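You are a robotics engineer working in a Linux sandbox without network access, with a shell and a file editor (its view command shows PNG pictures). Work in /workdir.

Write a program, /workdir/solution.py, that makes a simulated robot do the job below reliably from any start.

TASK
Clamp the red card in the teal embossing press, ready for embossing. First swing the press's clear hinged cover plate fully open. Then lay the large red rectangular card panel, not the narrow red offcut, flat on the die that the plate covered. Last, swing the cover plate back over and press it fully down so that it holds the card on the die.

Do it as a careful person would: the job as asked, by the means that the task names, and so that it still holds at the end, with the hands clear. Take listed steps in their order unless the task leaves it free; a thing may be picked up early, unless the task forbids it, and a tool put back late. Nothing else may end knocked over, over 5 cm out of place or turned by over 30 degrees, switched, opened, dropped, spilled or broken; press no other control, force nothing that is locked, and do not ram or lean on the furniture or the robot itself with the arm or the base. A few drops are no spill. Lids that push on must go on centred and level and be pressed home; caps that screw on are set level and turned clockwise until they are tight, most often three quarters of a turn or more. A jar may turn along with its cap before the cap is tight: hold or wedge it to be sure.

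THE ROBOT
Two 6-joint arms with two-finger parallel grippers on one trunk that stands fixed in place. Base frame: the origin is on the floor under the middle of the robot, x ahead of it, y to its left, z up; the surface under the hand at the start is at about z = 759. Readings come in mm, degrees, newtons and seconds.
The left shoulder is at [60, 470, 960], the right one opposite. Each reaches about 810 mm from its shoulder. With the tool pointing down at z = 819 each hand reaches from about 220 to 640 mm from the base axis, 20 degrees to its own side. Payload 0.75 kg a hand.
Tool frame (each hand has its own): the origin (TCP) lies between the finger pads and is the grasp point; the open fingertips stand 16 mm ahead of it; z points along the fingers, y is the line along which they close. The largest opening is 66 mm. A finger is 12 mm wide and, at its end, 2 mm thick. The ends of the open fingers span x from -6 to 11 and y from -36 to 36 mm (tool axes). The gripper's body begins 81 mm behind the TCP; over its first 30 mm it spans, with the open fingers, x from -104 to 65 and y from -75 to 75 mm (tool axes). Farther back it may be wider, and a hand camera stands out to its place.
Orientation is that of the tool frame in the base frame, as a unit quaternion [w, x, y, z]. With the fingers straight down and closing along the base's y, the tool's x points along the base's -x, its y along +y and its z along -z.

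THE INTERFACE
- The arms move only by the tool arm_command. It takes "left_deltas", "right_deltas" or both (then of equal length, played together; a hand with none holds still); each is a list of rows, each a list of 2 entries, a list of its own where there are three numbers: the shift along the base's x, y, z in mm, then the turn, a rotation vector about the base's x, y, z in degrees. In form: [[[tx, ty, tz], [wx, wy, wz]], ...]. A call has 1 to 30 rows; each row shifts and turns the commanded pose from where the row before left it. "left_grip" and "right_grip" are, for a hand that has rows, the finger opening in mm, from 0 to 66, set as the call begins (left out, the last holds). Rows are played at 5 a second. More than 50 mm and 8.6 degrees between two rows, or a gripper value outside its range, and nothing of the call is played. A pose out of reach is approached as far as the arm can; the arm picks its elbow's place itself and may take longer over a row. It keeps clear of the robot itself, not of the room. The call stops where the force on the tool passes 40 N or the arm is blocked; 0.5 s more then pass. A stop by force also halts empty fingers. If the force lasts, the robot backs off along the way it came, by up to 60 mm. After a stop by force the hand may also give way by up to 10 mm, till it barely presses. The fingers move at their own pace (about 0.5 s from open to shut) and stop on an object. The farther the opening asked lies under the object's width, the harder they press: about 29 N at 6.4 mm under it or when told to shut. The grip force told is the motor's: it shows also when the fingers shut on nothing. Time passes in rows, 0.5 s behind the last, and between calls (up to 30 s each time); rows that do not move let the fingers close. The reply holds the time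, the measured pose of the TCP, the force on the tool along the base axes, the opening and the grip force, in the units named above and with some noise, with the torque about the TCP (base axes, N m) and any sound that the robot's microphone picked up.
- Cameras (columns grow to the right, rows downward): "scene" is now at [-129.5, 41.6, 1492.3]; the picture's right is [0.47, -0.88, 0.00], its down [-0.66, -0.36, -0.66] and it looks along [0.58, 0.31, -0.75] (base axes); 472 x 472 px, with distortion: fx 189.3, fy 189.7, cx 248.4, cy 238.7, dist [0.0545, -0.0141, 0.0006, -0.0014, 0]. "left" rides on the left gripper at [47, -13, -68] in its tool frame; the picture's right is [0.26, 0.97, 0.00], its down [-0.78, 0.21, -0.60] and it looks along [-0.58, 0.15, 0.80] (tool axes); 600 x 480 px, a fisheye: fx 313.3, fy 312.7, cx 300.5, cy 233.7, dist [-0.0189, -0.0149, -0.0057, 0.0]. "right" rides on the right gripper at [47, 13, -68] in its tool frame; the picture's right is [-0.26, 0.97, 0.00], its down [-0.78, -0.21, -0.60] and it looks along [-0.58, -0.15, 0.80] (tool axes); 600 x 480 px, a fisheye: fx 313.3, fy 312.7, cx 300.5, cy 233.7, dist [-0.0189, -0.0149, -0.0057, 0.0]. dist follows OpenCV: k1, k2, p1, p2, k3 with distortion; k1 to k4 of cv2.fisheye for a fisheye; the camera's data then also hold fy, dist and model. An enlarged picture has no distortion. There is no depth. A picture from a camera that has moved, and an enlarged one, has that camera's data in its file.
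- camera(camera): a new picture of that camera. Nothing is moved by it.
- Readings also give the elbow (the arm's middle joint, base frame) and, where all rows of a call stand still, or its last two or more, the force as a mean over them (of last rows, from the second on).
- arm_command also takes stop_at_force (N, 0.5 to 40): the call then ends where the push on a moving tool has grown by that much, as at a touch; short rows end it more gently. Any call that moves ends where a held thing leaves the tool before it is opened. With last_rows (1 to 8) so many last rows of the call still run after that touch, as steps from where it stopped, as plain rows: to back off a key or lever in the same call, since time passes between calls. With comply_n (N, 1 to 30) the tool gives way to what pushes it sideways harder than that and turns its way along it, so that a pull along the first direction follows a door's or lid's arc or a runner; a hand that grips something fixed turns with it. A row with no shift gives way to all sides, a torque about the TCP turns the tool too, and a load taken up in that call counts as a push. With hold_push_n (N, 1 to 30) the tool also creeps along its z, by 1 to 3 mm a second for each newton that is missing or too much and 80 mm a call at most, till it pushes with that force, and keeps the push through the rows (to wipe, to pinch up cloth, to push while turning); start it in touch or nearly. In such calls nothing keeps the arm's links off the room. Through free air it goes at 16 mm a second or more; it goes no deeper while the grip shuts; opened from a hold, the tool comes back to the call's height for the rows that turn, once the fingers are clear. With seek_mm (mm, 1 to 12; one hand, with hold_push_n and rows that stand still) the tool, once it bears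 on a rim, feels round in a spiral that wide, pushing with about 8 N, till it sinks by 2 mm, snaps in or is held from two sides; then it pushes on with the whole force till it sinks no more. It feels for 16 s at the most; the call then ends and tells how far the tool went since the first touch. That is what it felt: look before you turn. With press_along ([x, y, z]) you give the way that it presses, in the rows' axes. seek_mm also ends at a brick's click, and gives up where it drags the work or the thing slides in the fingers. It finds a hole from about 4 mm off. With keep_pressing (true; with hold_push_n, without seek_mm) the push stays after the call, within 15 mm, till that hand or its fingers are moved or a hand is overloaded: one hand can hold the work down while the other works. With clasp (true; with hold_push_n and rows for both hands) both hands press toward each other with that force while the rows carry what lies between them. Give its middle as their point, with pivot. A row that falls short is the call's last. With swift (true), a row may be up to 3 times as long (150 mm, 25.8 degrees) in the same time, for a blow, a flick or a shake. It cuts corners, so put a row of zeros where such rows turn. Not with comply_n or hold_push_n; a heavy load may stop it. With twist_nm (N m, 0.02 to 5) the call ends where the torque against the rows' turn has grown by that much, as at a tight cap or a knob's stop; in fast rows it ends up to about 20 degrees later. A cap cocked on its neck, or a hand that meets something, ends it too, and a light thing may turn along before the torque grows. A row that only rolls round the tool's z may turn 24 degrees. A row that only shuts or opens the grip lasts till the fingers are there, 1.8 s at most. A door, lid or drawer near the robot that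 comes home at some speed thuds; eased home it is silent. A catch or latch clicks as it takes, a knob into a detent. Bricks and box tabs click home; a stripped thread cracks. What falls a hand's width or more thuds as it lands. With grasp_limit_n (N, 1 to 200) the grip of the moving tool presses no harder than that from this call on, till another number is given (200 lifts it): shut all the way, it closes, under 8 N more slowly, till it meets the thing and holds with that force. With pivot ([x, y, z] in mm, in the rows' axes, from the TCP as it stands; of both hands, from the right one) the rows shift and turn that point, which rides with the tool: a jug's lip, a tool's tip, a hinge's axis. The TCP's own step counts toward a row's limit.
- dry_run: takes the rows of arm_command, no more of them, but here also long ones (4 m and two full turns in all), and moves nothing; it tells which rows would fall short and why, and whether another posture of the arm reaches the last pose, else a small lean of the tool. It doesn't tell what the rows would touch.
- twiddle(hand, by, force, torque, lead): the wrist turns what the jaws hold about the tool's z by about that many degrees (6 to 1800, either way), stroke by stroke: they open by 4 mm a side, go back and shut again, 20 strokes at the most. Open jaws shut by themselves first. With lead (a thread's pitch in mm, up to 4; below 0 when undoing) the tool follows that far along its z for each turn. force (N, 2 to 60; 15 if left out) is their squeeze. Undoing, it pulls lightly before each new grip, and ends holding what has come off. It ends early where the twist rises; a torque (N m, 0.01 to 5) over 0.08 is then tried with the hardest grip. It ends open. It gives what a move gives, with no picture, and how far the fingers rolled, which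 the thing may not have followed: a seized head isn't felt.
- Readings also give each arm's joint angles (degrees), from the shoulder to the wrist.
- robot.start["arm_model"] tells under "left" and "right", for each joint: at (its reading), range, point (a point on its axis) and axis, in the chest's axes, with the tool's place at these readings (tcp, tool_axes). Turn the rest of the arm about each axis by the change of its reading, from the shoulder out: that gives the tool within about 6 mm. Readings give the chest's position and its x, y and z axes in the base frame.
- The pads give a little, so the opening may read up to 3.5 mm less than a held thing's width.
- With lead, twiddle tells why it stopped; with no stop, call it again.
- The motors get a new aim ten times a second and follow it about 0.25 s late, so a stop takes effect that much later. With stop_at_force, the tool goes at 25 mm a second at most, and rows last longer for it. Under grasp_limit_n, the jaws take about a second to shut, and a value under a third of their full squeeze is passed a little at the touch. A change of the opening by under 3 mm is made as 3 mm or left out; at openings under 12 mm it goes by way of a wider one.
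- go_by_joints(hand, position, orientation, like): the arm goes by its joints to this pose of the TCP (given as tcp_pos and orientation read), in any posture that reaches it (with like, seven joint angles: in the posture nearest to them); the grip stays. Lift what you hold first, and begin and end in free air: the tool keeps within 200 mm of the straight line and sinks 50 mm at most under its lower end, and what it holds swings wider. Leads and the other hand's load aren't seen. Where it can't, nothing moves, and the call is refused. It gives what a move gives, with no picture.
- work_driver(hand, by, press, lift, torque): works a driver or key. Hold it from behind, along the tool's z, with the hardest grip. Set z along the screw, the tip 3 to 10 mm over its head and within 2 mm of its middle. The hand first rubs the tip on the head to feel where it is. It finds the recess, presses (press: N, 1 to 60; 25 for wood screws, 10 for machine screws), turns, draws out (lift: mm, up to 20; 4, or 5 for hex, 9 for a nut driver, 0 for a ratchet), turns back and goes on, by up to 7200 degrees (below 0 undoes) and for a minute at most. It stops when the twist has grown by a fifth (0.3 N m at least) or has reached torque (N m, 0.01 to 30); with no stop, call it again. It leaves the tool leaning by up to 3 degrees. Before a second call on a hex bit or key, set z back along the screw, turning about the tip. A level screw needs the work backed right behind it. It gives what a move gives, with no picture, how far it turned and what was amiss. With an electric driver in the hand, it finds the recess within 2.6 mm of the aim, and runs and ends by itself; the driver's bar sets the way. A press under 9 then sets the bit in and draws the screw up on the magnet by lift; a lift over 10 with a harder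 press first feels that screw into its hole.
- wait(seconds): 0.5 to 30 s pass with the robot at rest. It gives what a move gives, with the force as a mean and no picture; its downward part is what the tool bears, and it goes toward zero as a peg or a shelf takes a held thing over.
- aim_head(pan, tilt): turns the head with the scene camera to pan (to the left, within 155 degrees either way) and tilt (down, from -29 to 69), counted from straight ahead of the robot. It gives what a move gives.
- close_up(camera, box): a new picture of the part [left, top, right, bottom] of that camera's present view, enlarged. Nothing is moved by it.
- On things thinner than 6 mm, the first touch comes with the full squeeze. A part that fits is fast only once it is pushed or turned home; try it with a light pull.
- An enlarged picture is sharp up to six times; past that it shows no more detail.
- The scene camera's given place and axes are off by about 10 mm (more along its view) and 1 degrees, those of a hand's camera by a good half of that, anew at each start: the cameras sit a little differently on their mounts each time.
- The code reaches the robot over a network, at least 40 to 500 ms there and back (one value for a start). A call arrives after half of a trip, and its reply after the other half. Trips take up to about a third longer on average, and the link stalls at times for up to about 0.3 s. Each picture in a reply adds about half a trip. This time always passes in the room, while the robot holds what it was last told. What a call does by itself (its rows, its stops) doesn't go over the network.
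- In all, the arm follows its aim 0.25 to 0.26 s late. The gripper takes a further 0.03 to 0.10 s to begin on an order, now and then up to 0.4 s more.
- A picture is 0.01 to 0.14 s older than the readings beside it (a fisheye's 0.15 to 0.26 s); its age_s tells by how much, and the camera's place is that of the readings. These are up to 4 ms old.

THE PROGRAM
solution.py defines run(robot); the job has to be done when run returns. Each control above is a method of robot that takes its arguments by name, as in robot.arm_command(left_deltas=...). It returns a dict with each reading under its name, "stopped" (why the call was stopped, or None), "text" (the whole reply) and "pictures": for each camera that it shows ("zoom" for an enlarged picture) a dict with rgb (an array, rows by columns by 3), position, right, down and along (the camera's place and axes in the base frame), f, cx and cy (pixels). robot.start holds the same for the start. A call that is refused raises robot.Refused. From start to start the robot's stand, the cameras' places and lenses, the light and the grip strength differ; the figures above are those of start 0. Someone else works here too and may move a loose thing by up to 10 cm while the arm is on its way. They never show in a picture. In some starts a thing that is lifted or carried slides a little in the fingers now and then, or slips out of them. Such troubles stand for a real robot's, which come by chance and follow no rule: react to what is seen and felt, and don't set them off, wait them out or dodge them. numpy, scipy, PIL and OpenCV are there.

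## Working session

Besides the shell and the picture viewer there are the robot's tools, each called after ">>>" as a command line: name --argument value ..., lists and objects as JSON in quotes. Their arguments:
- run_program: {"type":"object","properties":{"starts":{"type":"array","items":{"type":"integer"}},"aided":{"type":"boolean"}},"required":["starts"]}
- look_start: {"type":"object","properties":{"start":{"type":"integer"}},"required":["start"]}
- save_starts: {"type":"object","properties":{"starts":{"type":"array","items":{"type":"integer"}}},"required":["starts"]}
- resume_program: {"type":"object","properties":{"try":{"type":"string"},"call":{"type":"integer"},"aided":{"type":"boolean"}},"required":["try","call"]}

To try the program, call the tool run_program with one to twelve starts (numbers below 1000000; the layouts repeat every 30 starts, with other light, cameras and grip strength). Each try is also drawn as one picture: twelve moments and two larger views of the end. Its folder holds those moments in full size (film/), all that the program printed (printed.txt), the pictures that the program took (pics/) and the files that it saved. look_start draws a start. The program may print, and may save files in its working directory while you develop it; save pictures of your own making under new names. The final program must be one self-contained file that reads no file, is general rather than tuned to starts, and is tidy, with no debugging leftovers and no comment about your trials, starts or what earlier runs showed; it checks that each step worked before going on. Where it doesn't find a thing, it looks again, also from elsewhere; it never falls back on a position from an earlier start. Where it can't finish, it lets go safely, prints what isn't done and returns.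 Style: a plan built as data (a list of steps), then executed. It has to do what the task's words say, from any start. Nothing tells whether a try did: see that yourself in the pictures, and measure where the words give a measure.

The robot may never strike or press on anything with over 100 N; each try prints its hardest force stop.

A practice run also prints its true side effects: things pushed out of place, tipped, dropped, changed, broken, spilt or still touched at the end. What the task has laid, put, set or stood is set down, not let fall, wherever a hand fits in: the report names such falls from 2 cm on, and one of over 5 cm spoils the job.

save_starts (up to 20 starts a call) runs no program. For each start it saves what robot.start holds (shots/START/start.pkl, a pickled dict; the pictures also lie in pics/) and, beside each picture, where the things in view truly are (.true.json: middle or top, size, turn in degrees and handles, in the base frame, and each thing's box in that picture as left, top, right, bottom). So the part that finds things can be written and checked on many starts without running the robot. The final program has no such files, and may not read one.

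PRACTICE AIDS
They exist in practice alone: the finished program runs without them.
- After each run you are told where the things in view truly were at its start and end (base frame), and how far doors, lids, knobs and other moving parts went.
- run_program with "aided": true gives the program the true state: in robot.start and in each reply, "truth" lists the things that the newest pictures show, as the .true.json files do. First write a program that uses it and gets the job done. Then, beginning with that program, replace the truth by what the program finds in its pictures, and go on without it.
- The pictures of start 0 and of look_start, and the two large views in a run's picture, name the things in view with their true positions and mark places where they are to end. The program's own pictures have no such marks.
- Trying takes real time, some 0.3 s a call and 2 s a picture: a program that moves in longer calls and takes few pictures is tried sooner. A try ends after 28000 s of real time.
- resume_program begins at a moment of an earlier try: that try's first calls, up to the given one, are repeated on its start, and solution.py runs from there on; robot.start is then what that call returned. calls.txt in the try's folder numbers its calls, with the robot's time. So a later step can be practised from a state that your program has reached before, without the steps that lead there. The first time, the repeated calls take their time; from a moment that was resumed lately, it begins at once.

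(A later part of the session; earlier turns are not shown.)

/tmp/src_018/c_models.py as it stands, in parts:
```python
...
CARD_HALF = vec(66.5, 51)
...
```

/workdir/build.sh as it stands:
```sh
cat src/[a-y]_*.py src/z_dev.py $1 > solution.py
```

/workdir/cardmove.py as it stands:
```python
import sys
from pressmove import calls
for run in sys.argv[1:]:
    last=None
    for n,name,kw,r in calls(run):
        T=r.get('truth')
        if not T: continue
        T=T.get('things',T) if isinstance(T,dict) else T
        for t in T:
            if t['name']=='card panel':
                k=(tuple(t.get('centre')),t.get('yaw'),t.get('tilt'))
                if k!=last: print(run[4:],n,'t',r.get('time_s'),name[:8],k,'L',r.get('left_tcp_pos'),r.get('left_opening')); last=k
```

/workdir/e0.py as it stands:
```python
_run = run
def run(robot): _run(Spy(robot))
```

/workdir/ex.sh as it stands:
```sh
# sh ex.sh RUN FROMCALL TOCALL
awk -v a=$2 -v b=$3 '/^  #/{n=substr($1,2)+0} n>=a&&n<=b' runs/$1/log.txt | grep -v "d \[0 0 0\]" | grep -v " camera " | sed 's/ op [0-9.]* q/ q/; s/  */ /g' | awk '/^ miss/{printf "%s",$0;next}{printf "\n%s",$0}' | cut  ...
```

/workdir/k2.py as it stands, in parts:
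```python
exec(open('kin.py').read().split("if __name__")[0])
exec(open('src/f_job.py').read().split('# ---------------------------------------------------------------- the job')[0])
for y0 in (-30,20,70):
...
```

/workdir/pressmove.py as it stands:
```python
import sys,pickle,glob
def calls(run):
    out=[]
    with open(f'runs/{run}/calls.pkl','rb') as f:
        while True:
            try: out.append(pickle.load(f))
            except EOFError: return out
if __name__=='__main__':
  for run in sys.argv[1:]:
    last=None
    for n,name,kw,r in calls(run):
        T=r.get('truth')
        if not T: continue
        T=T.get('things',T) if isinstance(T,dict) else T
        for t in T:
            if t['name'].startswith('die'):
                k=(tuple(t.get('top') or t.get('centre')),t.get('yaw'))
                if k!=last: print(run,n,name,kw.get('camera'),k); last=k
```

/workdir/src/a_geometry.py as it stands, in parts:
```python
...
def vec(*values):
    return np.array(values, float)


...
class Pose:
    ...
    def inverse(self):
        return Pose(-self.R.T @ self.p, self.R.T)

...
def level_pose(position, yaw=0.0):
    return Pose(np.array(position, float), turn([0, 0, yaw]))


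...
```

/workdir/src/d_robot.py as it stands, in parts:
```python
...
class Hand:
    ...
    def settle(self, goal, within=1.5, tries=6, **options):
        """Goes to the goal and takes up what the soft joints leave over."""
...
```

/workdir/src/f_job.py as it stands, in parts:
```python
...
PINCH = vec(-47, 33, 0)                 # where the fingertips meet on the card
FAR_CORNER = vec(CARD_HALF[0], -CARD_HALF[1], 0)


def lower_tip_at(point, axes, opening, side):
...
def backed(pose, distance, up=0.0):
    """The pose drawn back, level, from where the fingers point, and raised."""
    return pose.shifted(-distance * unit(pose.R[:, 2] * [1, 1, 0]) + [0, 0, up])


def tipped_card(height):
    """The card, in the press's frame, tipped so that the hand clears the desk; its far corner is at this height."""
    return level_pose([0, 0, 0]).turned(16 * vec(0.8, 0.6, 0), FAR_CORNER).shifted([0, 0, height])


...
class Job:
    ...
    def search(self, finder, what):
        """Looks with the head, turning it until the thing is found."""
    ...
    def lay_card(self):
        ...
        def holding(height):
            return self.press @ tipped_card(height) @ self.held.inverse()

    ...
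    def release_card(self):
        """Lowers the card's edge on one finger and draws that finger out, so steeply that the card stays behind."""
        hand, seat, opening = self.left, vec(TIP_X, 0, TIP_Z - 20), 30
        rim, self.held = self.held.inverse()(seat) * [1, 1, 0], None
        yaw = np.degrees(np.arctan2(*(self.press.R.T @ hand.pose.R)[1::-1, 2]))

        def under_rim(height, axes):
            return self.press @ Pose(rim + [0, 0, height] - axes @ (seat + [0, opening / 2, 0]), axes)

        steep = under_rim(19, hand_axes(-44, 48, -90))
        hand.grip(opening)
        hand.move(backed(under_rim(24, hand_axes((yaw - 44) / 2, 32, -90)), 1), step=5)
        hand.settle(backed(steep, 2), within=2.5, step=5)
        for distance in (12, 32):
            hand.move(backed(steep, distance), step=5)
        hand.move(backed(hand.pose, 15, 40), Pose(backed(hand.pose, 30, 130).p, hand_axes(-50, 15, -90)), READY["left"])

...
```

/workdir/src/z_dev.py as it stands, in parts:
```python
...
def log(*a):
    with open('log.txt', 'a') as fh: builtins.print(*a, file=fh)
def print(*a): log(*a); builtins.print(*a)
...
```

```bash
cd /workdir && sh ex.sh 019_start10 103 128 175
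```

```text
 #104 close_up scene cover 108.0 bed 0.0 card [403.0, -35.0, 800.0] -81.0 0
 fit30 press_outline 0.73 shift [-0.4 0.1 0.5] turn [-0.1 0.2 -0. ] at [407.8 -29.2 799.5] 0.7s
 fit31 press_outline 0.99 shift [ 0.1 0. -0.1] turn [ 0. -0. 0.] at [408.3 -29.3 798.9] 0.8s
 #106 close_up scene cover 108.0 bed 0.0 card [403.0, -35.0, 800.0] -81.0 0
 fit32 card_outline 0.96 shift [-5.8 0.9 11.8] turn [-0.3 0.4 -1.1] at [406.6 -34.3 798.3] 0.2s
 #107 close_up scene cover 108.0 bed 0.0 card [403.0, -35.0, 800.0] -81.0 0
 fit33 card_outline 0.96 shift [-0.5 0.1 -0. ] turn [-0.1 0.2 0. ] at [406.2 -34.3 799. ] 0.3s
SURVEY angle 108.0 loose ([406.7, 250.9, 855.7], -0.6) held False laid ([-2.0, -5.0, -0.0], 8.6) pressed False
STEP seat the card in the die's frame
 #109 t140.5 l d [ 29.7 -32.9 -91. ] p [400.1, -6.8, 895.9] F [-10.7, 17.0, 1.4] q [55 34 76 -3 45 14]  miss [-2. 0.2 0.1] [ 0.1 0.1 -0.1]
 fit34 press_outline 1.00 shift [-15.8 -11.4 -3.3] turn [-0.8 1.2 -1.6] at [390.3 -42.4 795.5] 1.1s
 #112 t143.8 l d [-16. -13.6 -4.1] p [387.7, -18.4, 893.8] F [-4.7, 7.7, 2.7] q [57 34 76 -2 44 14]  miss [1. 0.4 1.8] [ 0.1 -0.3 0.1]
 fit35 press_outline 1.00 shift [-0.2 -0.1 0.2] turn [ 0.1 -0.2 0.1] at [408.3 -29.2 799.2] 1.0s
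 #115 t148.0 l d [ -3.2 2.9 -64.7] p [386.0, -18.5, 833.2] F [3.6, -3.3, 6.0] q [57 39 79 -2 36 14]  miss [-0.5 0.4 -1. ] [-0.1 0.2 0.1]
 fit36 card_outline 1.00 shift [1.6 0.7 0.9] turn [-0. 0.3 0.2] at [407.7 -33.6 799.9] 0.5s
 fit37 press_outline 1.00 shift [ 1.7 0.2 -0.1] turn [ 0.4 -0.2 0.4] at [410.1 -28.8 798.9] 0.2s
 FOLLOW [-2.3 -4.8 0. ] 8.4 clear -9.0
 fit38 card_outline 1.00 shift [ 1. -1.7 0.9] turn [-0.6 0.4 0.1] at [406.8 -35.8 799.9] 0.5s
 fit39 press_outline 0.99 shift [0.2 0.1 0.2] turn [0. 0. 0.1] at [408.5 -29.2 799.2] 0.2s
 FOLLOW [-1.6 -6.6 0. ] 8.4 clear -10.8
 #121 t157.2 l d [ 9.4 6.3 22.4] p [390.6, -12.2, 824.2] F [9.5, -16.6, -3.3] q [54 39 81 7 33 -3]  miss [ 0.2 -1. 1.6] [-0.1 0.1 -0.4]
 fit40 card_outline 1.00 shift [4.3 4.7 2.2] turn [-0.6 -0.1 -1.6] at [410.8 -31.2 801.2] 0.5s
 fit41 press_outline 0.83 shift [1.4 0.4 1.9] turn [0.1 0.1 0.2] at [409.7 -28.9 800.8] 0.2s
 FOLLOW [ 1.2 -2.4 0. ] 6.7 clear -4.8
 #124 t161.3 l d [ 0. 5.3 -0.8] p [390.3, -7.3, 825.0] F [4.8, -9.3, -4.4] q [ 52 39 82 15 34 -17]  miss [-1.6 0.4 0.8] [-0.2 0.6 -0.2]
 fit42 card_outline 1.00 shift [0.2 1.3 0.7] turn [-0.6 -0.3 -1.2] at [409.6 -30.4 799.7] 0.5s
 fit43 press_outline 0.80 shift [1.4 0.3 1.4] turn [0.4 0. 0.1] at [409.7 -28.8 800.3] 0.2s
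 FOLLOW [-0.1 -1.6 -0. ] 5.5 clear -2.7
 #127 t165.4 l d [ 2. 3.5 -16.9] p [392.9, -5.4, 824.9] F [-12.9, 12.0, 5.5] q [ 51 39 81 19 35 -27]  miss [ 0.2 -1.4 -0.2] [-0. -0.2 0. ]
```

```bash
cd /workdir && cat > rel.py <<'E'
import sys,glob,re
for d in sorted(sum([glob.glob(f'runs/{a}*') for a in sys.argv[1:]],[]),key=lambda s:(s[:8],int(s.split('start')[1]))):
    L=open(d+'/log.txt').read().split('\n')
    i=[k for k,l in enumerate(L) if l.startswith('STEP lay')][0]
    j=[k for k,l in enumerate(L) if k>i and l.startswith('SURVEY')][0]
    S=L[i:j]
    g=[k for k,l in enumerate(S) if re.search(r' op (29|30)\.',l)][0]
    out=[]
    for k in range(g+1,len(S)-1):
        if ' l d ' in S[k] and 'miss' in S[k+1]:
            m=[float(x) for x in re.search(r'miss \[(.*?)\]',S[k+1]).group(1).split()]
            q=re.search(r' q \[(.*?)\]',S[k]).group(1).split()[4]
            out.append('%2.0f,%2.0f,%2.0f'%tuple(m))
            if len(out)==2: q6=q
    print(d[5:].ljust(11),'q6',q6,'|'.join(out[:-1]),L[j].split('laid')[1].split('pressed')[0].replace(' ',''))
E
python3 rel.py 017 018 019
```

```text
017_start2  q6 -12  2, 4,-2| 0,-0, 0|-0, 0, 0| 0,-1, 1 ([4.6,-4.9,-0.0],0.0)
017_start4  q6 -12 -0, 1,-3| 0, 1, 1| 2, 0, 1|-0,-0, 0 ([6.8,-0.6,-0.0],-2.3)
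017_start7  q6 -13  1, 2,-2| 0, 1, 1| 0,-1,-1| 0, 0, 2 ([4.9,-5.8,0.0],0.9)
017_start9  q6 -8 -1, 2,-1| 2, 1,-0| 0,-0,-0| 0, 0, 2 ([4.3,-5.0,-0.0],0.1)
018_start8  q6 -16 -0, 3,-3| 2, 1, 2|-1, 0, 0| 0, 1,-1| 1,-1, 3 ([1.1,-4.9,0.0],3.5)
018_start10 q6 -12 -1, 2,-3| 0,-2, 4|-0, 0,-1| 1, 2,-2|-0,-2, 3 ([4.2,-4.4,-0.0],-0.1)
018_start11 q6 -14  2,-0,-1|-1, 2,-0|-0,-1, 2| 0, 2, 2 ([2.3,-4.6,-0.0],0.4)
018_start12 q6 -11 -1, 2,-4| 1, 1, 0|-1,-1, 1| 1, 0, 1 ([-3.4,6.7,0.0],-1.9)
018_start13 q6 -16 -1, 0,-2| 0, 0, 2|-1,-0,-0| 2, 0, 2 ([2.6,-3.2,-0.0],1.6)
018_start14 q6 -10 -0, 2,-4| 0, 1, 0| 1,-1, 0|-1, 2,-0 ([4.4,-1.6,-0.0],-1.7)
018_start15 q6 -17  1, 2,-3| 2, 1, 3|-0,-0,-1|-1, 0,-1| 2, 1, 1 ([0.4,-4.3,-0.0],0.8)
018_start16 q6 -12  0, 2,-4| 2,-0, 2| 1,-2, 2| 2,-0, 2|-1,-0, 1|-1,-1, 2|-2, 5,-9 ([7.2,-2.5,-0.0],-2.3)
018_start17 q6 -14  0, 3,-7|-1,-1, 2|-1, 0,-1| 3,-0, 3 ([-0.7,-2.6,-0.0],2.0)
018_start18 q6 -16  0, 2,-1| 1, 0, 0|-2,-0,-1| 2, 0, 2 ([1.0,-3.0,-0.0],1.6)
018_start19 q6 -16  2, 2,-2| 1, 2, 2|-1, 0,-1| 0,-0, 2 ([-0.2,-2.7,-0.0],2.0)
018_start20 q6 -10  0, 3,-2| 2, 1, 2|-2,-1, 2| 2, 1, 2 ([1.6,-3.0,-0.0],1.7)
019_start8  q6 -17  0, 2,-4| 2, 1, 0|-2,-1, 1| 2,-0, 1 ([0.3,-4.0,-0.0],0.9)
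019_start10 q6 -12 -3, 2,-5|-1,-2, 4| 3, 4,-2|-1,-3, 2| 2, 2,-1|-1, 2,-2|-0, 1,-1|-2,-3, 2| 0, 0, 1 ([-2.0,-5.0,-0.0],8.6)
019_start15 q6 -14  2, 1,-2| 2, 1, 2|-2, 1,-1| 2,-1, 1 ([-0.9,-3.3,-0.0],1.6)
019_start17 q6 -14  2, 3,-3|-1,-1, 3|-0, 2,-1| 1, 0,-2| 1, 0, 3 ([-0.6,-4.7,0.0],1.8)
019_start20 q6 -11 -1, 2,-3| 1, 1, 2|-1,-2, 2| 2, 1, 2 ([4.4,-4.8,-0.0],1.6)
019_start21 q6 -14  0, 3,-2| 1,-0, 3| 2,-1, 3| 2,-1, 3| 2,-0, 3| 2,-0, 2| 2, 0, 2|-3,-2, 3|-0,-2, 2 ([3.9,-4.7,-0.0],0.6)
```

```bash
cd /workdir && python3 - <<'E'
def rep(a,b):
    global s
    assert s.count(a)==1,(s.count(a),a)
    s=s.replace(a,b)
p='src/f_job.py'; s=open(p).read()
rep('''FAR_CORNER = vec(CARD_HALF[0], -CARD_HALF[1], 0)
''','''FAR_CORNER = vec(CARD_HALF[0], -CARD_HALF[1], 0)
LANDING = level_pose([-2, 3, 0])        # short of the die's middle, as the card slides forward off the finger
''')
rep("return self.press @ tipped_card(height) @ self.held.inverse()","return self.press @ LANDING @ tipped_card(height) @ self.held.inverse()")
rep("return self.press @ Pose(rim +","return self.press @ LANDING @ Pose(rim +")
rep('''        hand.settle(backed(steep, 2), within=2.5, step=5)
        for distance in (12, 32):''','''        for distance in (2, 12, 32):''')
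rep("steep = under_rim(19,","steep = under_rim(18,")
open(p,'w').write(s)
E
sh build.sh e0.py; python3 -c "import solution"
```

```text
(no output)
```

>>> run_program --starts '[15,17,22,23,24,25,26,27]' --aided true

```text
start 15: the program ran to its end; ended at 264 s after 171 calls; force stops 0; side effects: none; picture: runs/020_start15/film.png
truly, at the start (base frame, mm): press cover plate middle [403.0, -29.0, 801.0], turned to -0.0 degrees (shut 0.0, open 108.0); card panel middle [400.0, 250.0, 857.0], turned -90.0 degrees; die of the embossing press top [405.0, -30.0, 799.0], turned -90.0 degrees; pen pot middle [400.0, 250.0, 808.0], turned -90.0 degrees; press bed middle [405.0, -28.0, 794.0], slid to 0.0 (shut 0.0, open 250.0); press crank middle [530.0, 97.0, 809.0], turned to 0.0 degrees (shut 0.0, open 1800.0); floating hinge of the press cover middle [405.0, -94.0, 801.0], slid to -0.3 (shut 0.0, open 1.0); roller bearings middle [530.0, -30.0, 823.0], slid to -0.0 (shut 0.0, open 3.0); press roller middle [530.0, -30.0, 820.0], turned to -0.0 degrees (shut 0.0, open 360.0); embossing press middle [530.0, -30.0, 815.0], turned -90.0 degrees; gift tag middle [676.0, 174.0, 769.0], turned -124.0 degrees
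truly, at the end (base frame, mm): press cover plate middle [403.0, -29.0, 802.0], turned to 0.0 degrees (shut 0.0, open 108.0); card panel middle [404.0, -31.0, 799.0], turned -90.0 degrees; die of the embossing press top [405.0, -30.0, 799.0], turned -90.0 degrees; floating hinge of the press cover middle [405.0, -94.0, 802.0], slid to 0.1 (shut 0.0, open 1.0); pen pot middle [400.0, 250.0, 808.0], turned -90.0 degrees; press bed middle [405.0, -28.0, 794.0], slid to 0.0 (shut 0.0, open 250.0); paper sheet middle [581.0, 605.0, 761.0], its own corners [[560.0, 732.0, 759.0], [456.0, 638.0, 759.0], [602.0, 478.0, 762.0], [705.0, 572.0, 762.0]], 100% lying open; paper sheet middle [584.0, 610.0, 761.0], its own corners [[560.0, 736.0, 759.0], [459.0, 640.0, 759.0], [607.0, 483.0, 762.0], [708.0, 579.0, 762.0]], 100% lying open; roller bearings middle [530.0, -30.0, 823.0], slid to -0.0 (shut 0.0, open 3.0); press roller middle [530.0, -30.0, 820.0], turned to -0.0 degrees (shut 0.0, open 360.0); embossing press middle [530.0, -30.0, 815.0], turned -90.0 degrees
truly, parts that move: press cover plate turns from 0 (shut) to 108 (open) degrees: -0 at the start, -0 to 108 on the way, 0 at the end; press bed slides from 0 (shut) to 250 (open) mm: 0 at the start, 0 to 0 on the way, 0 at the end; press crank turns from 0 (shut) to 1800 (open) degrees: 0 at the start, 0 to 0.3 on the way, 0.3 at the end; floating hinge of the press cover slides from 0 (shut) to 1 (open) mm: -0.3 at the start, -0.6 to 1.2 on the way, 0.1 at the end; roller bearings slides from 0 (shut) to 3 (open) mm: -0 at the start, -0 to -0 on the way, -0 at the end; press roller turns from 0 (shut) to 360 (open) degrees: -0 at the start, -0 to -0 on the way, -0 at the end; cover of the winter card turns from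 0 (shut) to 170 (open) degrees: -0 at the start, -0 to -0 on the way, -0 at the end
The card is clamped on the die.

start 17: the program ran to its end; ended at 264 s after 170 calls; force stops 0; side effects: none; picture: runs/020_start17/film.png
truly, at the start (base frame, mm): press cover plate middle [403.0, -29.0, 801.0], turned to -0.0 degrees (shut 0.0, open 108.0); card panel middle [400.0, 250.0, 857.0], turned -90.0 degrees; die of the embossing press top [405.0, -30.0, 799.0], turned -90.0 degrees; floating hinge of the press cover middle [405.0, -94.0, 801.0], slid to -0.3 (shut 0.0, open 1.0); press bed middle [405.0, -28.0, 794.0], slid to 0.0 (shut 0.0, open 250.0); roller bearings middle [530.0, -30.0, 823.0], slid to -0.0 (shut 0.0, open 3.0); press roller middle [530.0, -30.0, 820.0], turned to -0.0 degrees (shut 0.0, open 360.0); embossing press middle [530.0, -30.0, 815.0], turned -90.0 degrees; pen pot middle [400.0, 250.0, 808.0], turned -90.0 degrees; press crank middle [530.0, 97.0, 809.0], turned to 0.0 degrees (shut 0.0, open 1800.0)
truly, at the end (base frame, mm): press cover plate middle [403.0, -29.0, 802.0], turned to 0.0 degrees (shut 0.0, open 108.0); card panel middle [403.0, -30.0, 799.0], turned -89.0 degrees; die of the embossing press top [405.0, -30.0, 799.0], turned -90.0 degrees; pen pot middle [400.0, 250.0, 808.0], turned -90.0 degrees; floating hinge of the press cover middle [405.0, -94.0, 802.0], slid to 0.1 (shut 0.0, open 1.0); press bed middle [405.0, -28.0, 794.0], slid to 0.0 (shut 0.0, open 250.0); paper sheet middle [581.0, 605.0, 761.0], its own corners [[560.0, 732.0, 759.0], [456.0, 638.0, 759.0], [602.0, 478.0, 762.0], [705.0, 572.0, 762.0]], 100% lying open; paper sheet middle [584.0, 610.0, 761.0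], its own corners [[560.0, 736.0, 759.0], [459.0, 640.0, 759.0], [607.0, 483.0, 762.0], [708.0, 579.0, 762.0]], 100% lying open; roller bearings middle [530.0, -30.0, 823.0], slid to -0.0 (shut 0.0, open 3.0); press roller middle [530.0, -30.0, 820.0], turned to 0.0 degrees (shut 0.0, open 360.0); embossing press middle [530.0, -30.0, 815.0], turned -90.0 degrees; cover of the winter card middle [648.0, 330.0, 763.0], turned to -0.0 degrees (shut 0.0, open 170.0); winter card middle [648.0, 330.0, 762.0], turned -90.0 degrees; gift tag middle [696.0, 485.0, 771.0], turned -76.0 degrees
truly, parts that move: press cover plate turns from 0 (shut) to 108 (open) degrees: -0 at the start, -0 to 108 on the way, 0 at the end; floating hinge of the press cover slides from 0 (shut) to 1 (open) mm: -0.3 at the start, -0.6 to 1.2 on the way, 0.1 at the end; press bed slides from 0 (shut) to 250 (open) mm: 0 at the start, 0 to 0 on the way, 0 at the end; roller bearings slides from 0 (shut) to 3 (open) mm: -0 at the start, -0 to -0 on the way, -0 at the end; press roller turns from 0 (shut) to 360 (open) degrees: -0 at the start, -0 to -0 on the way, 0 at the end; press crank turns from 0 (shut) to 1800 (open) degrees: 0 at the start, 0 to 0.2 on the way, 0.2 at the end; cover of the winter card turns from 0 (shut) to 170 (open) degrees: -0 at the start, -0 to -0 on the way, -0 at the end
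The card is clamped on the die.

start 22: the program ran to its end; ended at 263 s after 171 calls; force stops 0; side effects: none; picture: runs/020_start22/film.png
truly, at the start (base frame, mm): press cover plate middle [403.0, 21.0, 801.0], turned to -0.0 degrees (shut 0.0, open 108.0); card panel middle [400.0, 300.0, 857.0], turned -90.0 degrees; die of the embossing press top [405.0, 20.0, 799.0], turned -90.0 degrees; floating hinge of the press cover middle [405.0, -44.0, 801.0], slid to -0.3 (shut 0.0, open 1.0); press bed middle [405.0, 22.0, 794.0], slid to 0.0 (shut 0.0, open 250.0); roller bearings middle [530.0, 20.0, 823.0], slid to -0.0 (shut 0.0, open 3.0); press roller middle [530.0, 20.0, 820.0], turned to -0.0 degrees (shut 0.0, open 360.0); pen pot middle [400.0, 300.0, 808.0], turned -90.0 degrees; embossing press middle [530.0, 20.0, 815.0], turned -90.0 degrees; press crank middle [530.0, 146.0, 809.0], turned to 0.0 degrees (shut 0.0, open 1800.0)
truly, at the end (base frame, mm): press cover plate middle [403.0, 21.0, 802.0], turned to 0.0 degrees (shut 0.0, open 108.0); card panel middle [405.0, 20.0, 799.0], turned -89.0 degrees; die of the embossing press top [405.0, 20.0, 799.0], turned -90.0 degrees; pen pot middle [400.0, 300.0, 808.0], turned -90.0 degrees; floating hinge of the press cover middle [405.0, -44.0, 802.0], slid to 0.1 (shut 0.0, open 1.0); press bed middle [405.0, 22.0, 794.0], slid to 0.0 (shut 0.0, open 250.0); paper sheet middle [581.0, 655.0, 761.0], its own corners [[560.0, 782.0, 759.0], [457.0, 688.0, 759.0], [602.0, 528.0, 762.0], [705.0, 622.0, 762.0]], 100% lying open; paper sheet middle [584.0, 660.0, 761.0], its own corners [[560.0, 786.0, 759.0], [459.0, 690.0, 759.0], [607.0, 533.0, 762.0], [709.0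, 629.0, 762.0]], 100% lying open; roller bearings middle [530.0, 20.0, 823.0], slid to -0.0 (shut 0.0, open 3.0); press roller middle [530.0, 20.0, 820.0], turned to -0.0 degrees (shut 0.0, open 360.0); cover of the winter card middle [648.0, 380.0, 763.0], turned to -0.0 degrees (shut 0.0, open 170.0); winter card middle [648.0, 380.0, 762.0], turned -90.0 degrees
truly, parts that move: press cover plate turns from 0 (shut) to 108 (open) degrees: -0 at the start, -0 to 108 on the way, 0 at the end; floating hinge of the press cover slides from 0 (shut) to 1 (open) mm: -0.3 at the start, -0.6 to 1.2 on the way, 0.1 at the end; press bed slides from 0 (shut) to 250 (open) mm: 0 at the start, 0 to 0 on the way, 0 at the end; roller bearings slides from 0 (shut) to 3 (open) mm: -0 at the start, -0 to -0 on the way, -0 at the end; press roller turns from 0 (shut) to 360 (open) degrees: -0 at the start, -0 to -0 on the way, -0 at the end; press crank turns from 0 (shut) to 1800 (open) degrees: 0 at the start, 0 to 0.2 on the way, 0.2 at the end; cover of the winter card turns from 0 (shut) to 170 (open) degrees: -0 at the start, -0 to -0 on the way, -0 at the end
The card is clamped on the die.

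start 23: the program ran to its end; ended at 287 s after 174 calls; force stops 0; side effects: none; picture: runs/020_start23/film.png
truly, at the start (base frame, mm): press cover plate middle [403.0, 21.0, 801.0], turned to -0.0 degrees (shut 0.0, open 108.0); card panel middle [400.0, 300.0, 857.0], turned -90.0 degrees; die of the embossing press top [405.0, 20.0, 799.0], turned -90.0 degrees; press bed middle [405.0, 22.0, 794.0], slid to 0.0 (shut 0.0, open 250.0); pen pot middle [400.0, 300.0, 808.0], turned -90.0 degrees; press crank middle [530.0, 146.0, 809.0], turned to 0.0 degrees (shut 0.0, open 1800.0); roller bearings middle [530.0, 20.0, 823.0], slid to -0.0 (shut 0.0, open 3.0); press roller middle [530.0, 20.0, 820.0], turned to -0.0 degrees (shut 0.0, open 360.0); embossing press middle [530.0, 20.0, 815.0], turned -90.0 degrees
truly, at the end (base frame, mm): press cover plate middle [403.0, 21.0, 802.0], turned to 0.0 degrees (shut 0.0, open 108.0); card panel middle [406.0, 21.0, 799.0], turned -88.0 degrees; die of the embossing press top [405.0, 20.0, 799.0], turned -90.0 degrees; pen pot middle [400.0, 300.0, 808.0], turned -90.0 degrees; floating hinge of the press cover middle [405.0, -44.0, 802.0], slid to 0.1 (shut 0.0, open 1.0); press bed middle [405.0, 22.0, 794.0], slid to 0.0 (shut 0.0, open 250.0); paper sheet middle [581.0, 655.0, 761.0], its own corners [[560.0, 782.0, 759.0], [457.0, 688.0, 759.0], [602.0, 528.0, 762.0], [705.0, 622.0, 762.0]], 100% lying open; paper sheet middle [584.0, 660.0, 761.0], its own corners [[560.0, 786.0, 759.0], [459.0, 690.0, 759.0], [607.0, 533.0, 762.0], [709.0, 629.0, 762.0]], 100% lying open
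truly, parts that move: press cover plate turns from 0 (shut) to 108 (open) degrees: -0 at the start, -0 to 108 on the way, 0 at the end; press bed slides from 0 (shut) to 250 (open) mm: 0 at the start, 0 to 0 on the way, 0 at the end; press crank turns from 0 (shut) to 1800 (open) degrees: 0 at the start, 0 to 0.2 on the way, 0.2 at the end; roller bearings slides from 0 (shut) to 3 (open) mm: -0 at the start, -0 to -0 on the way, -0 at the end; press roller turns from 0 (shut) to 360 (open) degrees: -0 at the start, -0 to -0 on the way, -0 at the end; floating hinge of the press cover slides from 0 (shut) to 1 (open) mm: -0.3 at the start, -0.6 to 1.2 on the way, 0.1 at the end; cover of the winter card turns from 0 (shut) to 170 (open) degrees: -0 at the start, -0 to -0 on the way, -0 at the end
The card is clamped on the die.

start 24: the program ran to its end; ended at 237 s after 170 calls; force stops 0; side effects: none; picture: runs/020_start24/film.png
truly, at the start (base frame, mm): press cover plate middle [403.0, 21.0, 801.0], turned to -0.0 degrees (shut 0.0, open 108.0); card panel middle [400.0, 300.0, 857.0], turned -90.0 degrees; die of the embossing press top [405.0, 20.0, 799.0], turned -90.0 degrees; floating hinge of the press cover middle [405.0, -44.0, 801.0], slid to -0.3 (shut 0.0, open 1.0); press bed middle [405.0, 22.0, 794.0], slid to 0.0 (shut 0.0, open 250.0); roller bearings middle [530.0, 20.0, 823.0], slid to -0.0 (shut 0.0, open 3.0); press roller middle [530.0, 20.0, 820.0], turned to -0.0 degrees (shut 0.0, open 360.0); pen pot middle [400.0, 300.0, 808.0], turned -90.0 degrees; embossing press middle [530.0, 20.0, 815.0], turned -90.0 degrees; press crank middle [530.0, 146.0, 809.0], turned to 0.0 degrees (shut 0.0, open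 1800.0); cover of the winter card middle [648.0, 380.0, 763.0], turned to -0.0 degrees (shut 0.0, open 170.0); gift tag middle [676.0, 223.0, 769.0], turned -124.0 degrees; craft mat middle [700.0, 400.0, 760.0], turned -90.0 degrees
truly, at the end (base frame, mm): press cover plate middle [403.0, 21.0, 802.0], turned to 0.0 degrees (shut 0.0, open 108.0); card panel middle [405.0, 19.0, 799.0], turned -90.0 degrees; die of the embossing press top [405.0, 20.0, 799.0], turned -90.0 degrees; pen pot middle [400.0, 300.0, 808.0], turned -90.0 degrees; floating hinge of the press cover middle [405.0, -44.0, 802.0], slid to 0.1 (shut 0.0, open 1.0); press bed middle [405.0, 22.0, 794.0], slid to 0.0 (shut 0.0, open 250.0); paper sheet middle [581.0, 655.0, 761.0], its own corners [[560.0, 782.0, 759.0], [457.0, 688.0, 759.0], [602.0, 528.0, 762.0], [705.0, 622.0, 762.0]], 100% lying open; paper sheet middle [584.0, 660.0, 761.0], its own corners [[560.0, 786.0, 759.0], [459.0, 690.0, 759.0], [607.0, 533.0, 762.0], [709.0, 629.0, 762.0]], 100% lying open; cover of the winter card middle [648.0, 380.0, 763.0], turned to -0.0 degrees (shut 0.0, open 170.0); winter card middle [648.0, 380.0, 762.0], turned -90.0 degrees; roller bearings middle [530.0, 20.0, 823.0], slid to -0.0 (shut 0.0, open 3.0); press roller middle [530.0, 20.0, 820.0], turned to 0.0 degrees (shut 0.0, open 360.0); press crank middle [530.0, 146.0, 809.0], turned to 0.1 degrees (shut 0.0, open 1800.0); embossing press middle [530.0, 20.0, 815.0], turned -90.0 degrees; gift tag middle [697.0, 535.0, 771.0], turned -76.0 degrees; craft mat middle [700.0, 400.0, 760.0], turned -90.0 degrees
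truly, parts that move: press cover plate turns from 0 (shut) to 108 (open) degrees: -0 at the start, -0 to 108 on the way, 0 at the end; floating hinge of the press cover slides from 0 (shut) to 1 (open) mm: -0.3 at the start, -0.6 to 1.2 on the way, 0.1 at the end; press bed slides from 0 (shut) to 250 (open) mm: 0 at the start, 0 to 0 on the way, 0 at the end; roller bearings slides from 0 (shut) to 3 (open) mm: -0 at the start, -0 to -0 on the way, -0 at the end; press roller turns from 0 (shut) to 360 (open) degrees: -0 at the start, -0 to -0 on the way, 0 at the end; press crank turns from 0 (shut) to 1800 (open) degrees: 0 at the start, 0 to 0.1 on the way, 0.1 at the end; cover of the winter card turns from 0 (shut) to 170 (open) degrees: -0 at the start, -0 to -0 on the way, -0 at the end
The card is clamped on the die.

start 25: the program ran to its end; ended at 258 s after 171 calls; force stops 0; side effects: none; picture: runs/020_start25/film.png
truly, at the start (base frame, mm): press cover plate middle [403.0, 21.0, 801.0], turned to -0.0 degrees (shut 0.0, open 108.0); card panel middle [400.0, 300.0, 857.0], turned -90.0 degrees; die of the embossing press top [405.0, 20.0, 799.0], turned -90.0 degrees; floating hinge of the press cover middle [405.0, -44.0, 801.0], slid to -0.3 (shut 0.0, open 1.0); pen pot middle [400.0, 300.0, 808.0], turned -90.0 degrees; press bed middle [405.0, 22.0, 794.0], slid to 0.0 (shut 0.0, open 250.0); roller bearings middle [530.0, 20.0, 823.0], slid to -0.0 (shut 0.0, open 3.0); press roller middle [530.0, 20.0, 820.0], turned to -0.0 degrees (shut 0.0, open 360.0); press crank middle [530.0, 147.0, 809.0], turned to 0.0 degrees (shut 0.0, open 1800.0); embossing press middle [530.0, 20.0, 815.0], turned -90.0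 degrees; cover of the winter card middle [648.0, 380.0, 763.0], turned to -0.0 degrees (shut 0.0, open 170.0); gift tag middle [676.0, 224.0, 769.0], turned -124.0 degrees
truly, at the end (base frame, mm): press cover plate middle [403.0, 21.0, 802.0], turned to 0.0 degrees (shut 0.0, open 108.0); card panel middle [406.0, 23.0, 799.0], turned -90.0 degrees; die of the embossing press top [405.0, 20.0, 799.0], turned -90.0 degrees; pen pot middle [400.0, 300.0, 808.0], turned -90.0 degrees; floating hinge of the press cover middle [405.0, -44.0, 802.0], slid to 0.1 (shut 0.0, open 1.0); press bed middle [405.0, 22.0, 794.0], slid to 0.0 (shut 0.0, open 250.0); paper sheet middle [581.0, 655.0, 761.0], its own corners [[560.0, 782.0, 759.0], [456.0, 688.0, 759.0], [602.0, 528.0, 762.0], [705.0, 622.0, 762.0]], 100% lying open; paper sheet middle [584.0, 660.0, 761.0], its own corners [[560.0, 786.0, 759.0], [459.0, 690.0, 759.0], [607.0, 533.0, 762.0], [708.0, 629.0, 762.0]], 100% lying open; cover of the winter card middle [648.0, 380.0, 763.0], turned to -0.0 degrees (shut 0.0, open 170.0); winter card middle [648.0, 380.0, 762.0], turned -90.0 degrees; roller bearings middle [530.0, 20.0, 823.0], slid to -0.0 (shut 0.0, open 3.0); press roller middle [530.0, 20.0, 820.0], turned to -0.0 degrees (shut 0.0, open 360.0); press crank middle [530.0, 147.0, 809.0], turned to 0.2 degrees (shut 0.0, open 1800.0)
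truly, parts that move: press cover plate turns from 0 (shut) to 108 (open) degrees: -0 at the start, -0 to 108 on the way, 0 at the end; floating hinge of the press cover slides from 0 (shut) to 1 (open) mm: -0.3 at the start, -0.6 to 1.2 on the way, 0.1 at the end; press bed slides from 0 (shut) to 250 (open) mm: 0 at the start, 0 to 0 on the way, 0 at the end; roller bearings slides from 0 (shut) to 3 (open) mm: -0 at the start, -0 to -0 on the way, -0 at the end; press roller turns from 0 (shut) to 360 (open) degrees: -0 at the start, -0 to -0 on the way, -0 at the end; press crank turns from 0 (shut) to 1800 (open) degrees: 0 at the start, 0 to 0.2 on the way, 0.2 at the end; cover of the winter card turns from 0 (shut) to 170 (open) degrees: -0 at the start, -0 to -0 on the way, -0 at the end
The card is clamped on the die.

start 26: the program ran to its end; ended at 239 s after 164 calls; force stops 0; side effects: none; picture: runs/020_start26/film.png
truly, at the start (base frame, mm): press cover plate middle [403.0, 21.0, 801.0], turned to -0.0 degrees (shut 0.0, open 108.0); card panel middle [400.0, 300.0, 857.0], turned -90.0 degrees; die of the embossing press top [405.0, 20.0, 799.0], turned -90.0 degrees; floating hinge of the press cover middle [405.0, -44.0, 801.0], slid to -0.3 (shut 0.0, open 1.0); press bed middle [405.0, 22.0, 794.0], slid to 0.0 (shut 0.0, open 250.0); roller bearings middle [530.0, 20.0, 823.0], slid to -0.0 (shut 0.0, open 3.0); pen pot middle [400.0, 300.0, 808.0], turned -90.0 degrees; press roller middle [530.0, 20.0, 820.0], turned to -0.0 degrees (shut 0.0, open 360.0); embossing press middle [530.0, 20.0, 815.0], turned -90.0 degrees; press crank middle [530.0, 147.0, 809.0], turned to 0.0 degrees (shut 0.0, open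 1800.0)
truly, at the end (base frame, mm): press cover plate middle [403.0, 21.0, 802.0], turned to 0.0 degrees (shut 0.0, open 108.0); card panel middle [405.0, 20.0, 799.0], turned -89.0 degrees; die of the embossing press top [405.0, 20.0, 799.0], turned -90.0 degrees; pen pot middle [400.0, 300.0, 808.0], turned -90.0 degrees; floating hinge of the press cover middle [405.0, -44.0, 802.0], slid to 0.1 (shut 0.0, open 1.0); press bed middle [405.0, 22.0, 794.0], slid to 0.0 (shut 0.0, open 250.0); paper sheet middle [581.0, 655.0, 761.0], its own corners [[560.0, 782.0, 759.0], [456.0, 688.0, 759.0], [602.0, 528.0, 762.0], [705.0, 622.0, 762.0]], 100% lying open; paper sheet middle [584.0, 660.0, 761.0], its own corners [[560.0, 786.0, 759.0], [459.0, 690.0, 759.0], [607.0, 533.0, 762.0], [708.0, 629.0, 762.0]], 100% lying open; roller bearings middle [530.0, 20.0, 823.0], slid to -0.0 (shut 0.0, open 3.0); press roller middle [530.0, 20.0, 820.0], turned to -0.0 degrees (shut 0.0, open 360.0); cover of the winter card middle [648.0, 380.0, 763.0], turned to -0.0 degrees (shut 0.0, open 170.0); winter card middle [648.0, 380.0, 762.0], turned -90.0 degrees
truly, parts that move: press cover plate turns from 0 (shut) to 108 (open) degrees: -0 at the start, -0 to 108 on the way, 0 at the end; floating hinge of the press cover slides from 0 (shut) to 1 (open) mm: -0.3 at the start, -0.6 to 1.2 on the way, 0.1 at the end; press bed slides from 0 (shut) to 250 (open) mm: 0 at the start, 0 to 0 on the way, 0 at the end; roller bearings slides from 0 (shut) to 3 (open) mm: -0 at the start, -0 to -0 on the way, -0 at the end; press roller turns from 0 (shut) to 360 (open) degrees: -0 at the start, -0 to -0 on the way, -0 at the end; press crank turns from 0 (shut) to 1800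 (open) degrees: 0 at the start, 0 to 0.2 on the way, 0.2 at the end; cover of the winter card turns from 0 (shut) to 170 (open) degrees: -0 at the start, -0 to -0 on the way, -0 at the end
The card is clamped on the die.

start 27: the program ran to its end; ended at 210 s after 142 calls; force stops 0; side effects: none; picture: runs/020_start27/film.png
truly, at the start (base frame, mm): press cover plate middle [403.0, 21.0, 801.0], turned to -0.0 degrees (shut 0.0, open 108.0); card panel middle [400.0, 300.0, 857.0], turned -90.0 degrees; die of the embossing press top [405.0, 20.0, 799.0], turned -90.0 degrees; floating hinge of the press cover middle [405.0, -44.0, 801.0], slid to -0.3 (shut 0.0, open 1.0); pen pot middle [400.0, 300.0, 808.0], turned -90.0 degrees; press bed middle [405.0, 22.0, 794.0], slid to 0.0 (shut 0.0, open 250.0); roller bearings middle [530.0, 20.0, 823.0], slid to -0.0 (shut 0.0, open 3.0); press roller middle [530.0, 20.0, 820.0], turned to -0.0 degrees (shut 0.0, open 360.0); press crank middle [530.0, 147.0, 809.0], turned to 0.0 degrees (shut 0.0, open 1800.0); embossing press middle [530.0, 20.0, 815.0], turned -90.0 degrees; gift tag middle [676.0, 224.0, 769.0], turned -124.0 degrees; cover of the winter card middle [648.0, 380.0, 763.0], turned to -0.0 degrees (shut 0.0, open 170.0)
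truly, at the end (base frame, mm): press cover plate middle [403.0, 21.0, 802.0], turned to 0.0 degrees (shut 0.0, open 108.0); card panel middle [406.0, 18.0, 799.0], turned -89.0 degrees; die of the embossing press top [405.0, 20.0, 799.0], turned -90.0 degrees; pen pot middle [400.0, 300.0, 808.0], turned -90.0 degrees; floating hinge of the press cover middle [405.0, -44.0, 802.0], slid to 0.1 (shut 0.0, open 1.0); press bed middle [405.0, 22.0, 794.0], slid to 0.0 (shut 0.0, open 250.0); paper sheet middle [581.0, 655.0, 761.0], its own corners [[560.0, 782.0, 759.0], [456.0, 688.0, 759.0], [602.0, 528.0, 762.0], [705.0, 622.0, 762.0]], 100% lying open; paper sheet middle [584.0, 660.0, 761.0], its own corners [[560.0, 786.0, 759.0], [459.0, 690.0, 759.0], [607.0, 533.0, 762.0], [708.0, 629.0, 762.0]], 100% lying open; roller bearings middle [530.0, 20.0, 823.0], slid to -0.0 (shut 0.0, open 3.0); press roller middle [530.0, 20.0, 820.0], turned to -0.0 degrees (shut 0.0, open 360.0); cover of the winter card middle [648.0, 380.0, 763.0], turned to -0.0 degrees (shut 0.0, open 170.0); winter card middle [648.0, 380.0, 762.0], turned -90.0 degrees
truly, parts that move: press cover plate turns from 0 (shut) to 108 (open) degrees: -0 at the start, -0 to 108 on the way, 0 at the end; floating hinge of the press cover slides from 0 (shut) to 1 (open) mm: -0.3 at the start, -0.6 to 1.2 on the way, 0.1 at the end; press bed slides from 0 (shut) to 250 (open) mm: 0 at the start, 0 to 0 on the way, 0 at the end; roller bearings slides from 0 (shut) to 3 (open) mm: -0 at the start, -0 to -0 on the way, -0 at the end; press roller turns from 0 (shut) to 360 (open) degrees: -0 at the start, -0 to -0 on the way, -0 at the end; press crank turns from 0 (shut) to 1800 (open) degrees: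 0 at the start, 0 to 0.1 on the way, 0.1 at the end; cover of the winter card turns from 0 (shut) to 170 (open) degrees: -0 at the start, -0 to -0 on the way, -0 at the end
The card is clamped on the die.
```

```bash
cd /workdir && python3 summ.py 020; N=9 python3 swing.py 020
```

```text
020_start15 GOTLNCP ([-1.8,-3.4],1.5) > 0.1 -0.0 3.8 > ([-1.3,-0.6],0.2) F O22T16L16N20C18 (0.83, 'fit48', 'press') ['#154 thud']
020_start17 GOTLNCP ([-6.1,0.1],1.7) > -2.4 -1.3 2.4 > ([-2.4,0.3],0.7) F O19T19L18N19C18 (0.76, 'fit12', 'press') ['#154 thud']
020_start22 GOTLNCP ([-21.6,10.7],2.8) > -19.5 -18.2 -0.8 3.5 > ([-0.0,0.3],1.0) F O21T17L16N18C19 ["#97  ['left hand out of reach, approached as far as the arm can: row 25 (row 25: joint 5 at i", '#156 thud']
020_start23 GOTLNCP ([-6.4,0.1],4.2) > -5.1 -3.5 -0.1 1.9 > ([1.3,0.7],2.2) F O23T16L17N19C21 (0.84, 'fit52', 'press') ["#100  ['left hand out of reach, approached as far as the arm can: row 25 (row 25: joint 5 at i", '#159 thud']
020_start24 GOTLNCP ([5.3,-3.3],-0.8) > -0.7 -1.9 3.7 > ([0.2,-0.5],-0.2) F O21T16L16N18C18 ['#154 thud']
020_start25 GOTLNCP ([-19.3,19.2],-1.6) > -16.2 -15.2 1.7 > ([1.4,3.3],-0.4) F O22T16L16N17C19 
020_start26 GOTLNCP ([-0.0,-1.9],2.8) > 0.1 -0.0 3.0 > ([-0.1,-0.3],1.3) F O19T15L13N17C19 (0.84, 'fit09', 'press') 
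020_start27 GOTLCP ([0.9,-2.2],1.1) > > ([0.9,-2.2],1.1) F O21T17L17C19 ['#127 thud']
020_start15  -1,  1, -2/  4 | -3,  0, -2/  1 | -5,  2, -2/ 17 | 12, -3, 10/ 15 |  2, -0,  2/ 14 | -0, -1,  2/ 15 | -0,  0,  1/ 14 |  1, -0,  1/ 14 | -0, -1,  1/ 12
020_start17  -1, -0, -1/  1 | -2,  1, -2/ -2 | -4,  3, -3/ 15 |  9, -1,  8/ 14 | -0,  0,  3/ 17 | -1, -1,  1/ 16 |  0, -0,  0/ 15 | -1, -0,  1/ 15 |  1,  1,  3/ 13
020_start22  -1,  0, -0/ -0 | -2,  1,  0/  4 | -3,  2,  0/ 19 |  6, -2,  4/ 17 |  0, -1,  2/ 16 |  0,  1,  1/ 16 | -0, -0,  2/ 15 |  0, -0,  1/ 13 |  0, -1,  1/  8
020_start23  -1,  2, -3/ -2 | -2,  0, -0/  5 | -2,  2, -0/ 20 |  6, -2,  6/ 20 |  1, -0,  2/ 16 | -0,  1,  1/ 16 | -1, -0,  0/ 17 |  0, -1, -0/ 17 | -1, -0,  2/ 14
020_start24  -1, -1, -4/ -3 | -2,  2, -3/ -2 | -3,  2,  1/ 19 |  6, -1,  5/ 18 |  1, -1,  2/ 18 | -1, -1,  1/ 16 | -1,  0,  0/ 16 |  0,  1,  1/ 16 |  1, -3,  0/  7
020_start25  -0,  1, -0/  2 | -3,  2, -0/  1 | -4,  3, -0/ 20 | 10, -3,  6/ 18 |  0, -0,  2/ 18 | -0, -1,  1/ 17 | -0,  1,  0/ 16 |  1, -0,  0/ 13 | -0, -1,  2/  9
020_start26  -1,  0, -1/ -5 | -3,  1, -2/ 11 | -5,  2, -1/ 14 | 10, -2,  5/ 18 | -0,  0,  2/ 17 |  0,  0,  0/ 17 |  0,  0,  2/ 16 |  0, -1,  0/ 16 | -0, -1,  1/ 15
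020_start27  -1, -2, -7/ -3 | -2,  1, -5/ -1 | -3,  0, -1/ 18 |  7, -1,  6/ 17 | -0,  0,  2/ 14 |  1, -0,  1/ 16 |  0,  1,  1/ 15 | -0, -2,  2/ 16 | -0,  1,  0/ 14
```

```bash
cd /workdir && sh ex.sh 020_start15 34 42 170; python3 cardmove.py 020_start22 020_start25 | awk '$2>86 && $2<102' | cut -c1-110
```

```text
 #34 t51.5 r d [ 8.7 3.5 18.9] p [317.6, -16.7, 833.1] F [-3.7, -0.6, -12.7] q [ 70 30 117 49 -33 76]  miss [-0. 0.9 -1.9] [ 0. 0. -0.3]
 #35 t53.4 r d [ 1.2 -2.8 13.3] p [321.1, -20.2, 844.7] F [-0.3, 1.6, -11.7] q [ 72 30 114 67 -37 74]  miss [ 1. 0.6 -0.4] [-0.7 -1. -0.3]
 #36 t55.1 r d [-2.2 -5.6 10.7] p [320.0, -28.6, 852.5] F [-0.4, -3.0, -12.4] q [ 75 30 112 82 -42 77]  miss [ 1.1 -2.8 -2.9] [-0.8 -0.6 -1.1]
 fit11 press_outline 0.89 shift [-3.7 0.7 -2.5] turn [0.2 0.3 0.3] at [403.5 -22.5 796. ] 0.2s
 #39 t58.1 r d [-6.8 -3.6 10.6] p [313.9, -27.9, 869.6] F [0.4, -0.6, -10.7] q [ 77 29 108 93 -48 83]  miss [1. 3.8 6. ] [ 0.4 -1.4 -0.3]
 #40 t59.5 r d [-4.5 -9.6 3.1] p [309.0, -36.5, 875.4] F [1.8, 2.9, -10.4] q [ 78 29 106 101 -52 88]  miss [-0.4 1. 2.7] [-0.3 -0.5 -0.1]
 #41 t60.8 r d [-1.6 -7.5 6.1] p [305.6, -42.7, 879.8] F [-1.3, -0.3, -11.4] q [ 79 29 104 106 -56 94]  miss [-1.8 1.3 -1.7] [-0.2 -0.3 -0.3]

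start22 88 t 121.1 arm_comm ((405.0, 21.0, 823.0), -91.0, 16) L [328.3, 52.7, 844.9] 0.0
start22 92 t 124.5 arm_comm ((404.0, 22.0, 815.0), -90.0, 11) L [328.7, 52.0, 845.5] 30.0
start22 93 t 126.4 arm_comm ((402.0, 24.0, 808.0), -90.0, 10) L [329.7, 55.8, 834.0] 30.0
start22 94 t 127.9 arm_comm ((399.0, 19.0, 806.0), -86.0, 7) L [331.5, 53.5, 828.0] 30.0
start22 95 t 129.7 arm_comm ((392.0, 25.0, 805.0), -87.0, 5) L [322.9, 61.0, 827.1] 30.0
start22 96 t 131.6 arm_comm ((382.0, 32.0, 803.0), -88.0, 4) L [310.0, 73.6, 829.9] 30.0
start22 97 t 137.3 arm_comm ((383.0, 31.0, 800.0), -87.0, 0) L [273.8, 453.3, 1036.6] 30.0
start25 89 t 119.0 arm_comm ((404.0, 21.0, 825.0), -91.0, 16) L [363.9, 81.1, 851.9] 0.0
start25 90 t 119.9 arm_comm ((404.0, 20.0, 825.0), -91.0, 16) L [364.0, 80.9, 852.0] 0.0
start25 93 t 122.0 arm_comm ((404.0, 20.0, 822.0), -91.0, 16) L [364.2, 80.2, 849.5] 0.0
start25 94 t 123.5 arm_comm ((403.0, 21.0, 814.0), -91.0, 11) L [364.6, 80.0, 849.8] 30.0
start25 95 t 125.4 arm_comm ((405.0, 24.0, 810.0), -93.0, 12) L [365.4, 85.0, 838.7] 30.0
start25 96 t 127.0 arm_comm ((408.0, 21.0, 809.0), -93.0, 11) L [366.5, 83.6, 830.8] 30.0
start25 97 t 128.5 arm_comm ((405.0, 23.0, 807.0), -92.0, 5) L [360.0, 89.3, 831.4] 30.0
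start25 98 t 130.6 arm_comm ((390.0, 37.0, 808.0), -93.0, 6) L [345.5, 104.0, 833.0] 30.0
start25 99 t 136.5 arm_comm ((385.0, 39.0, 800.0), -92.0, 0) L [318.9, 482.5, 1038.6] 30.0
```

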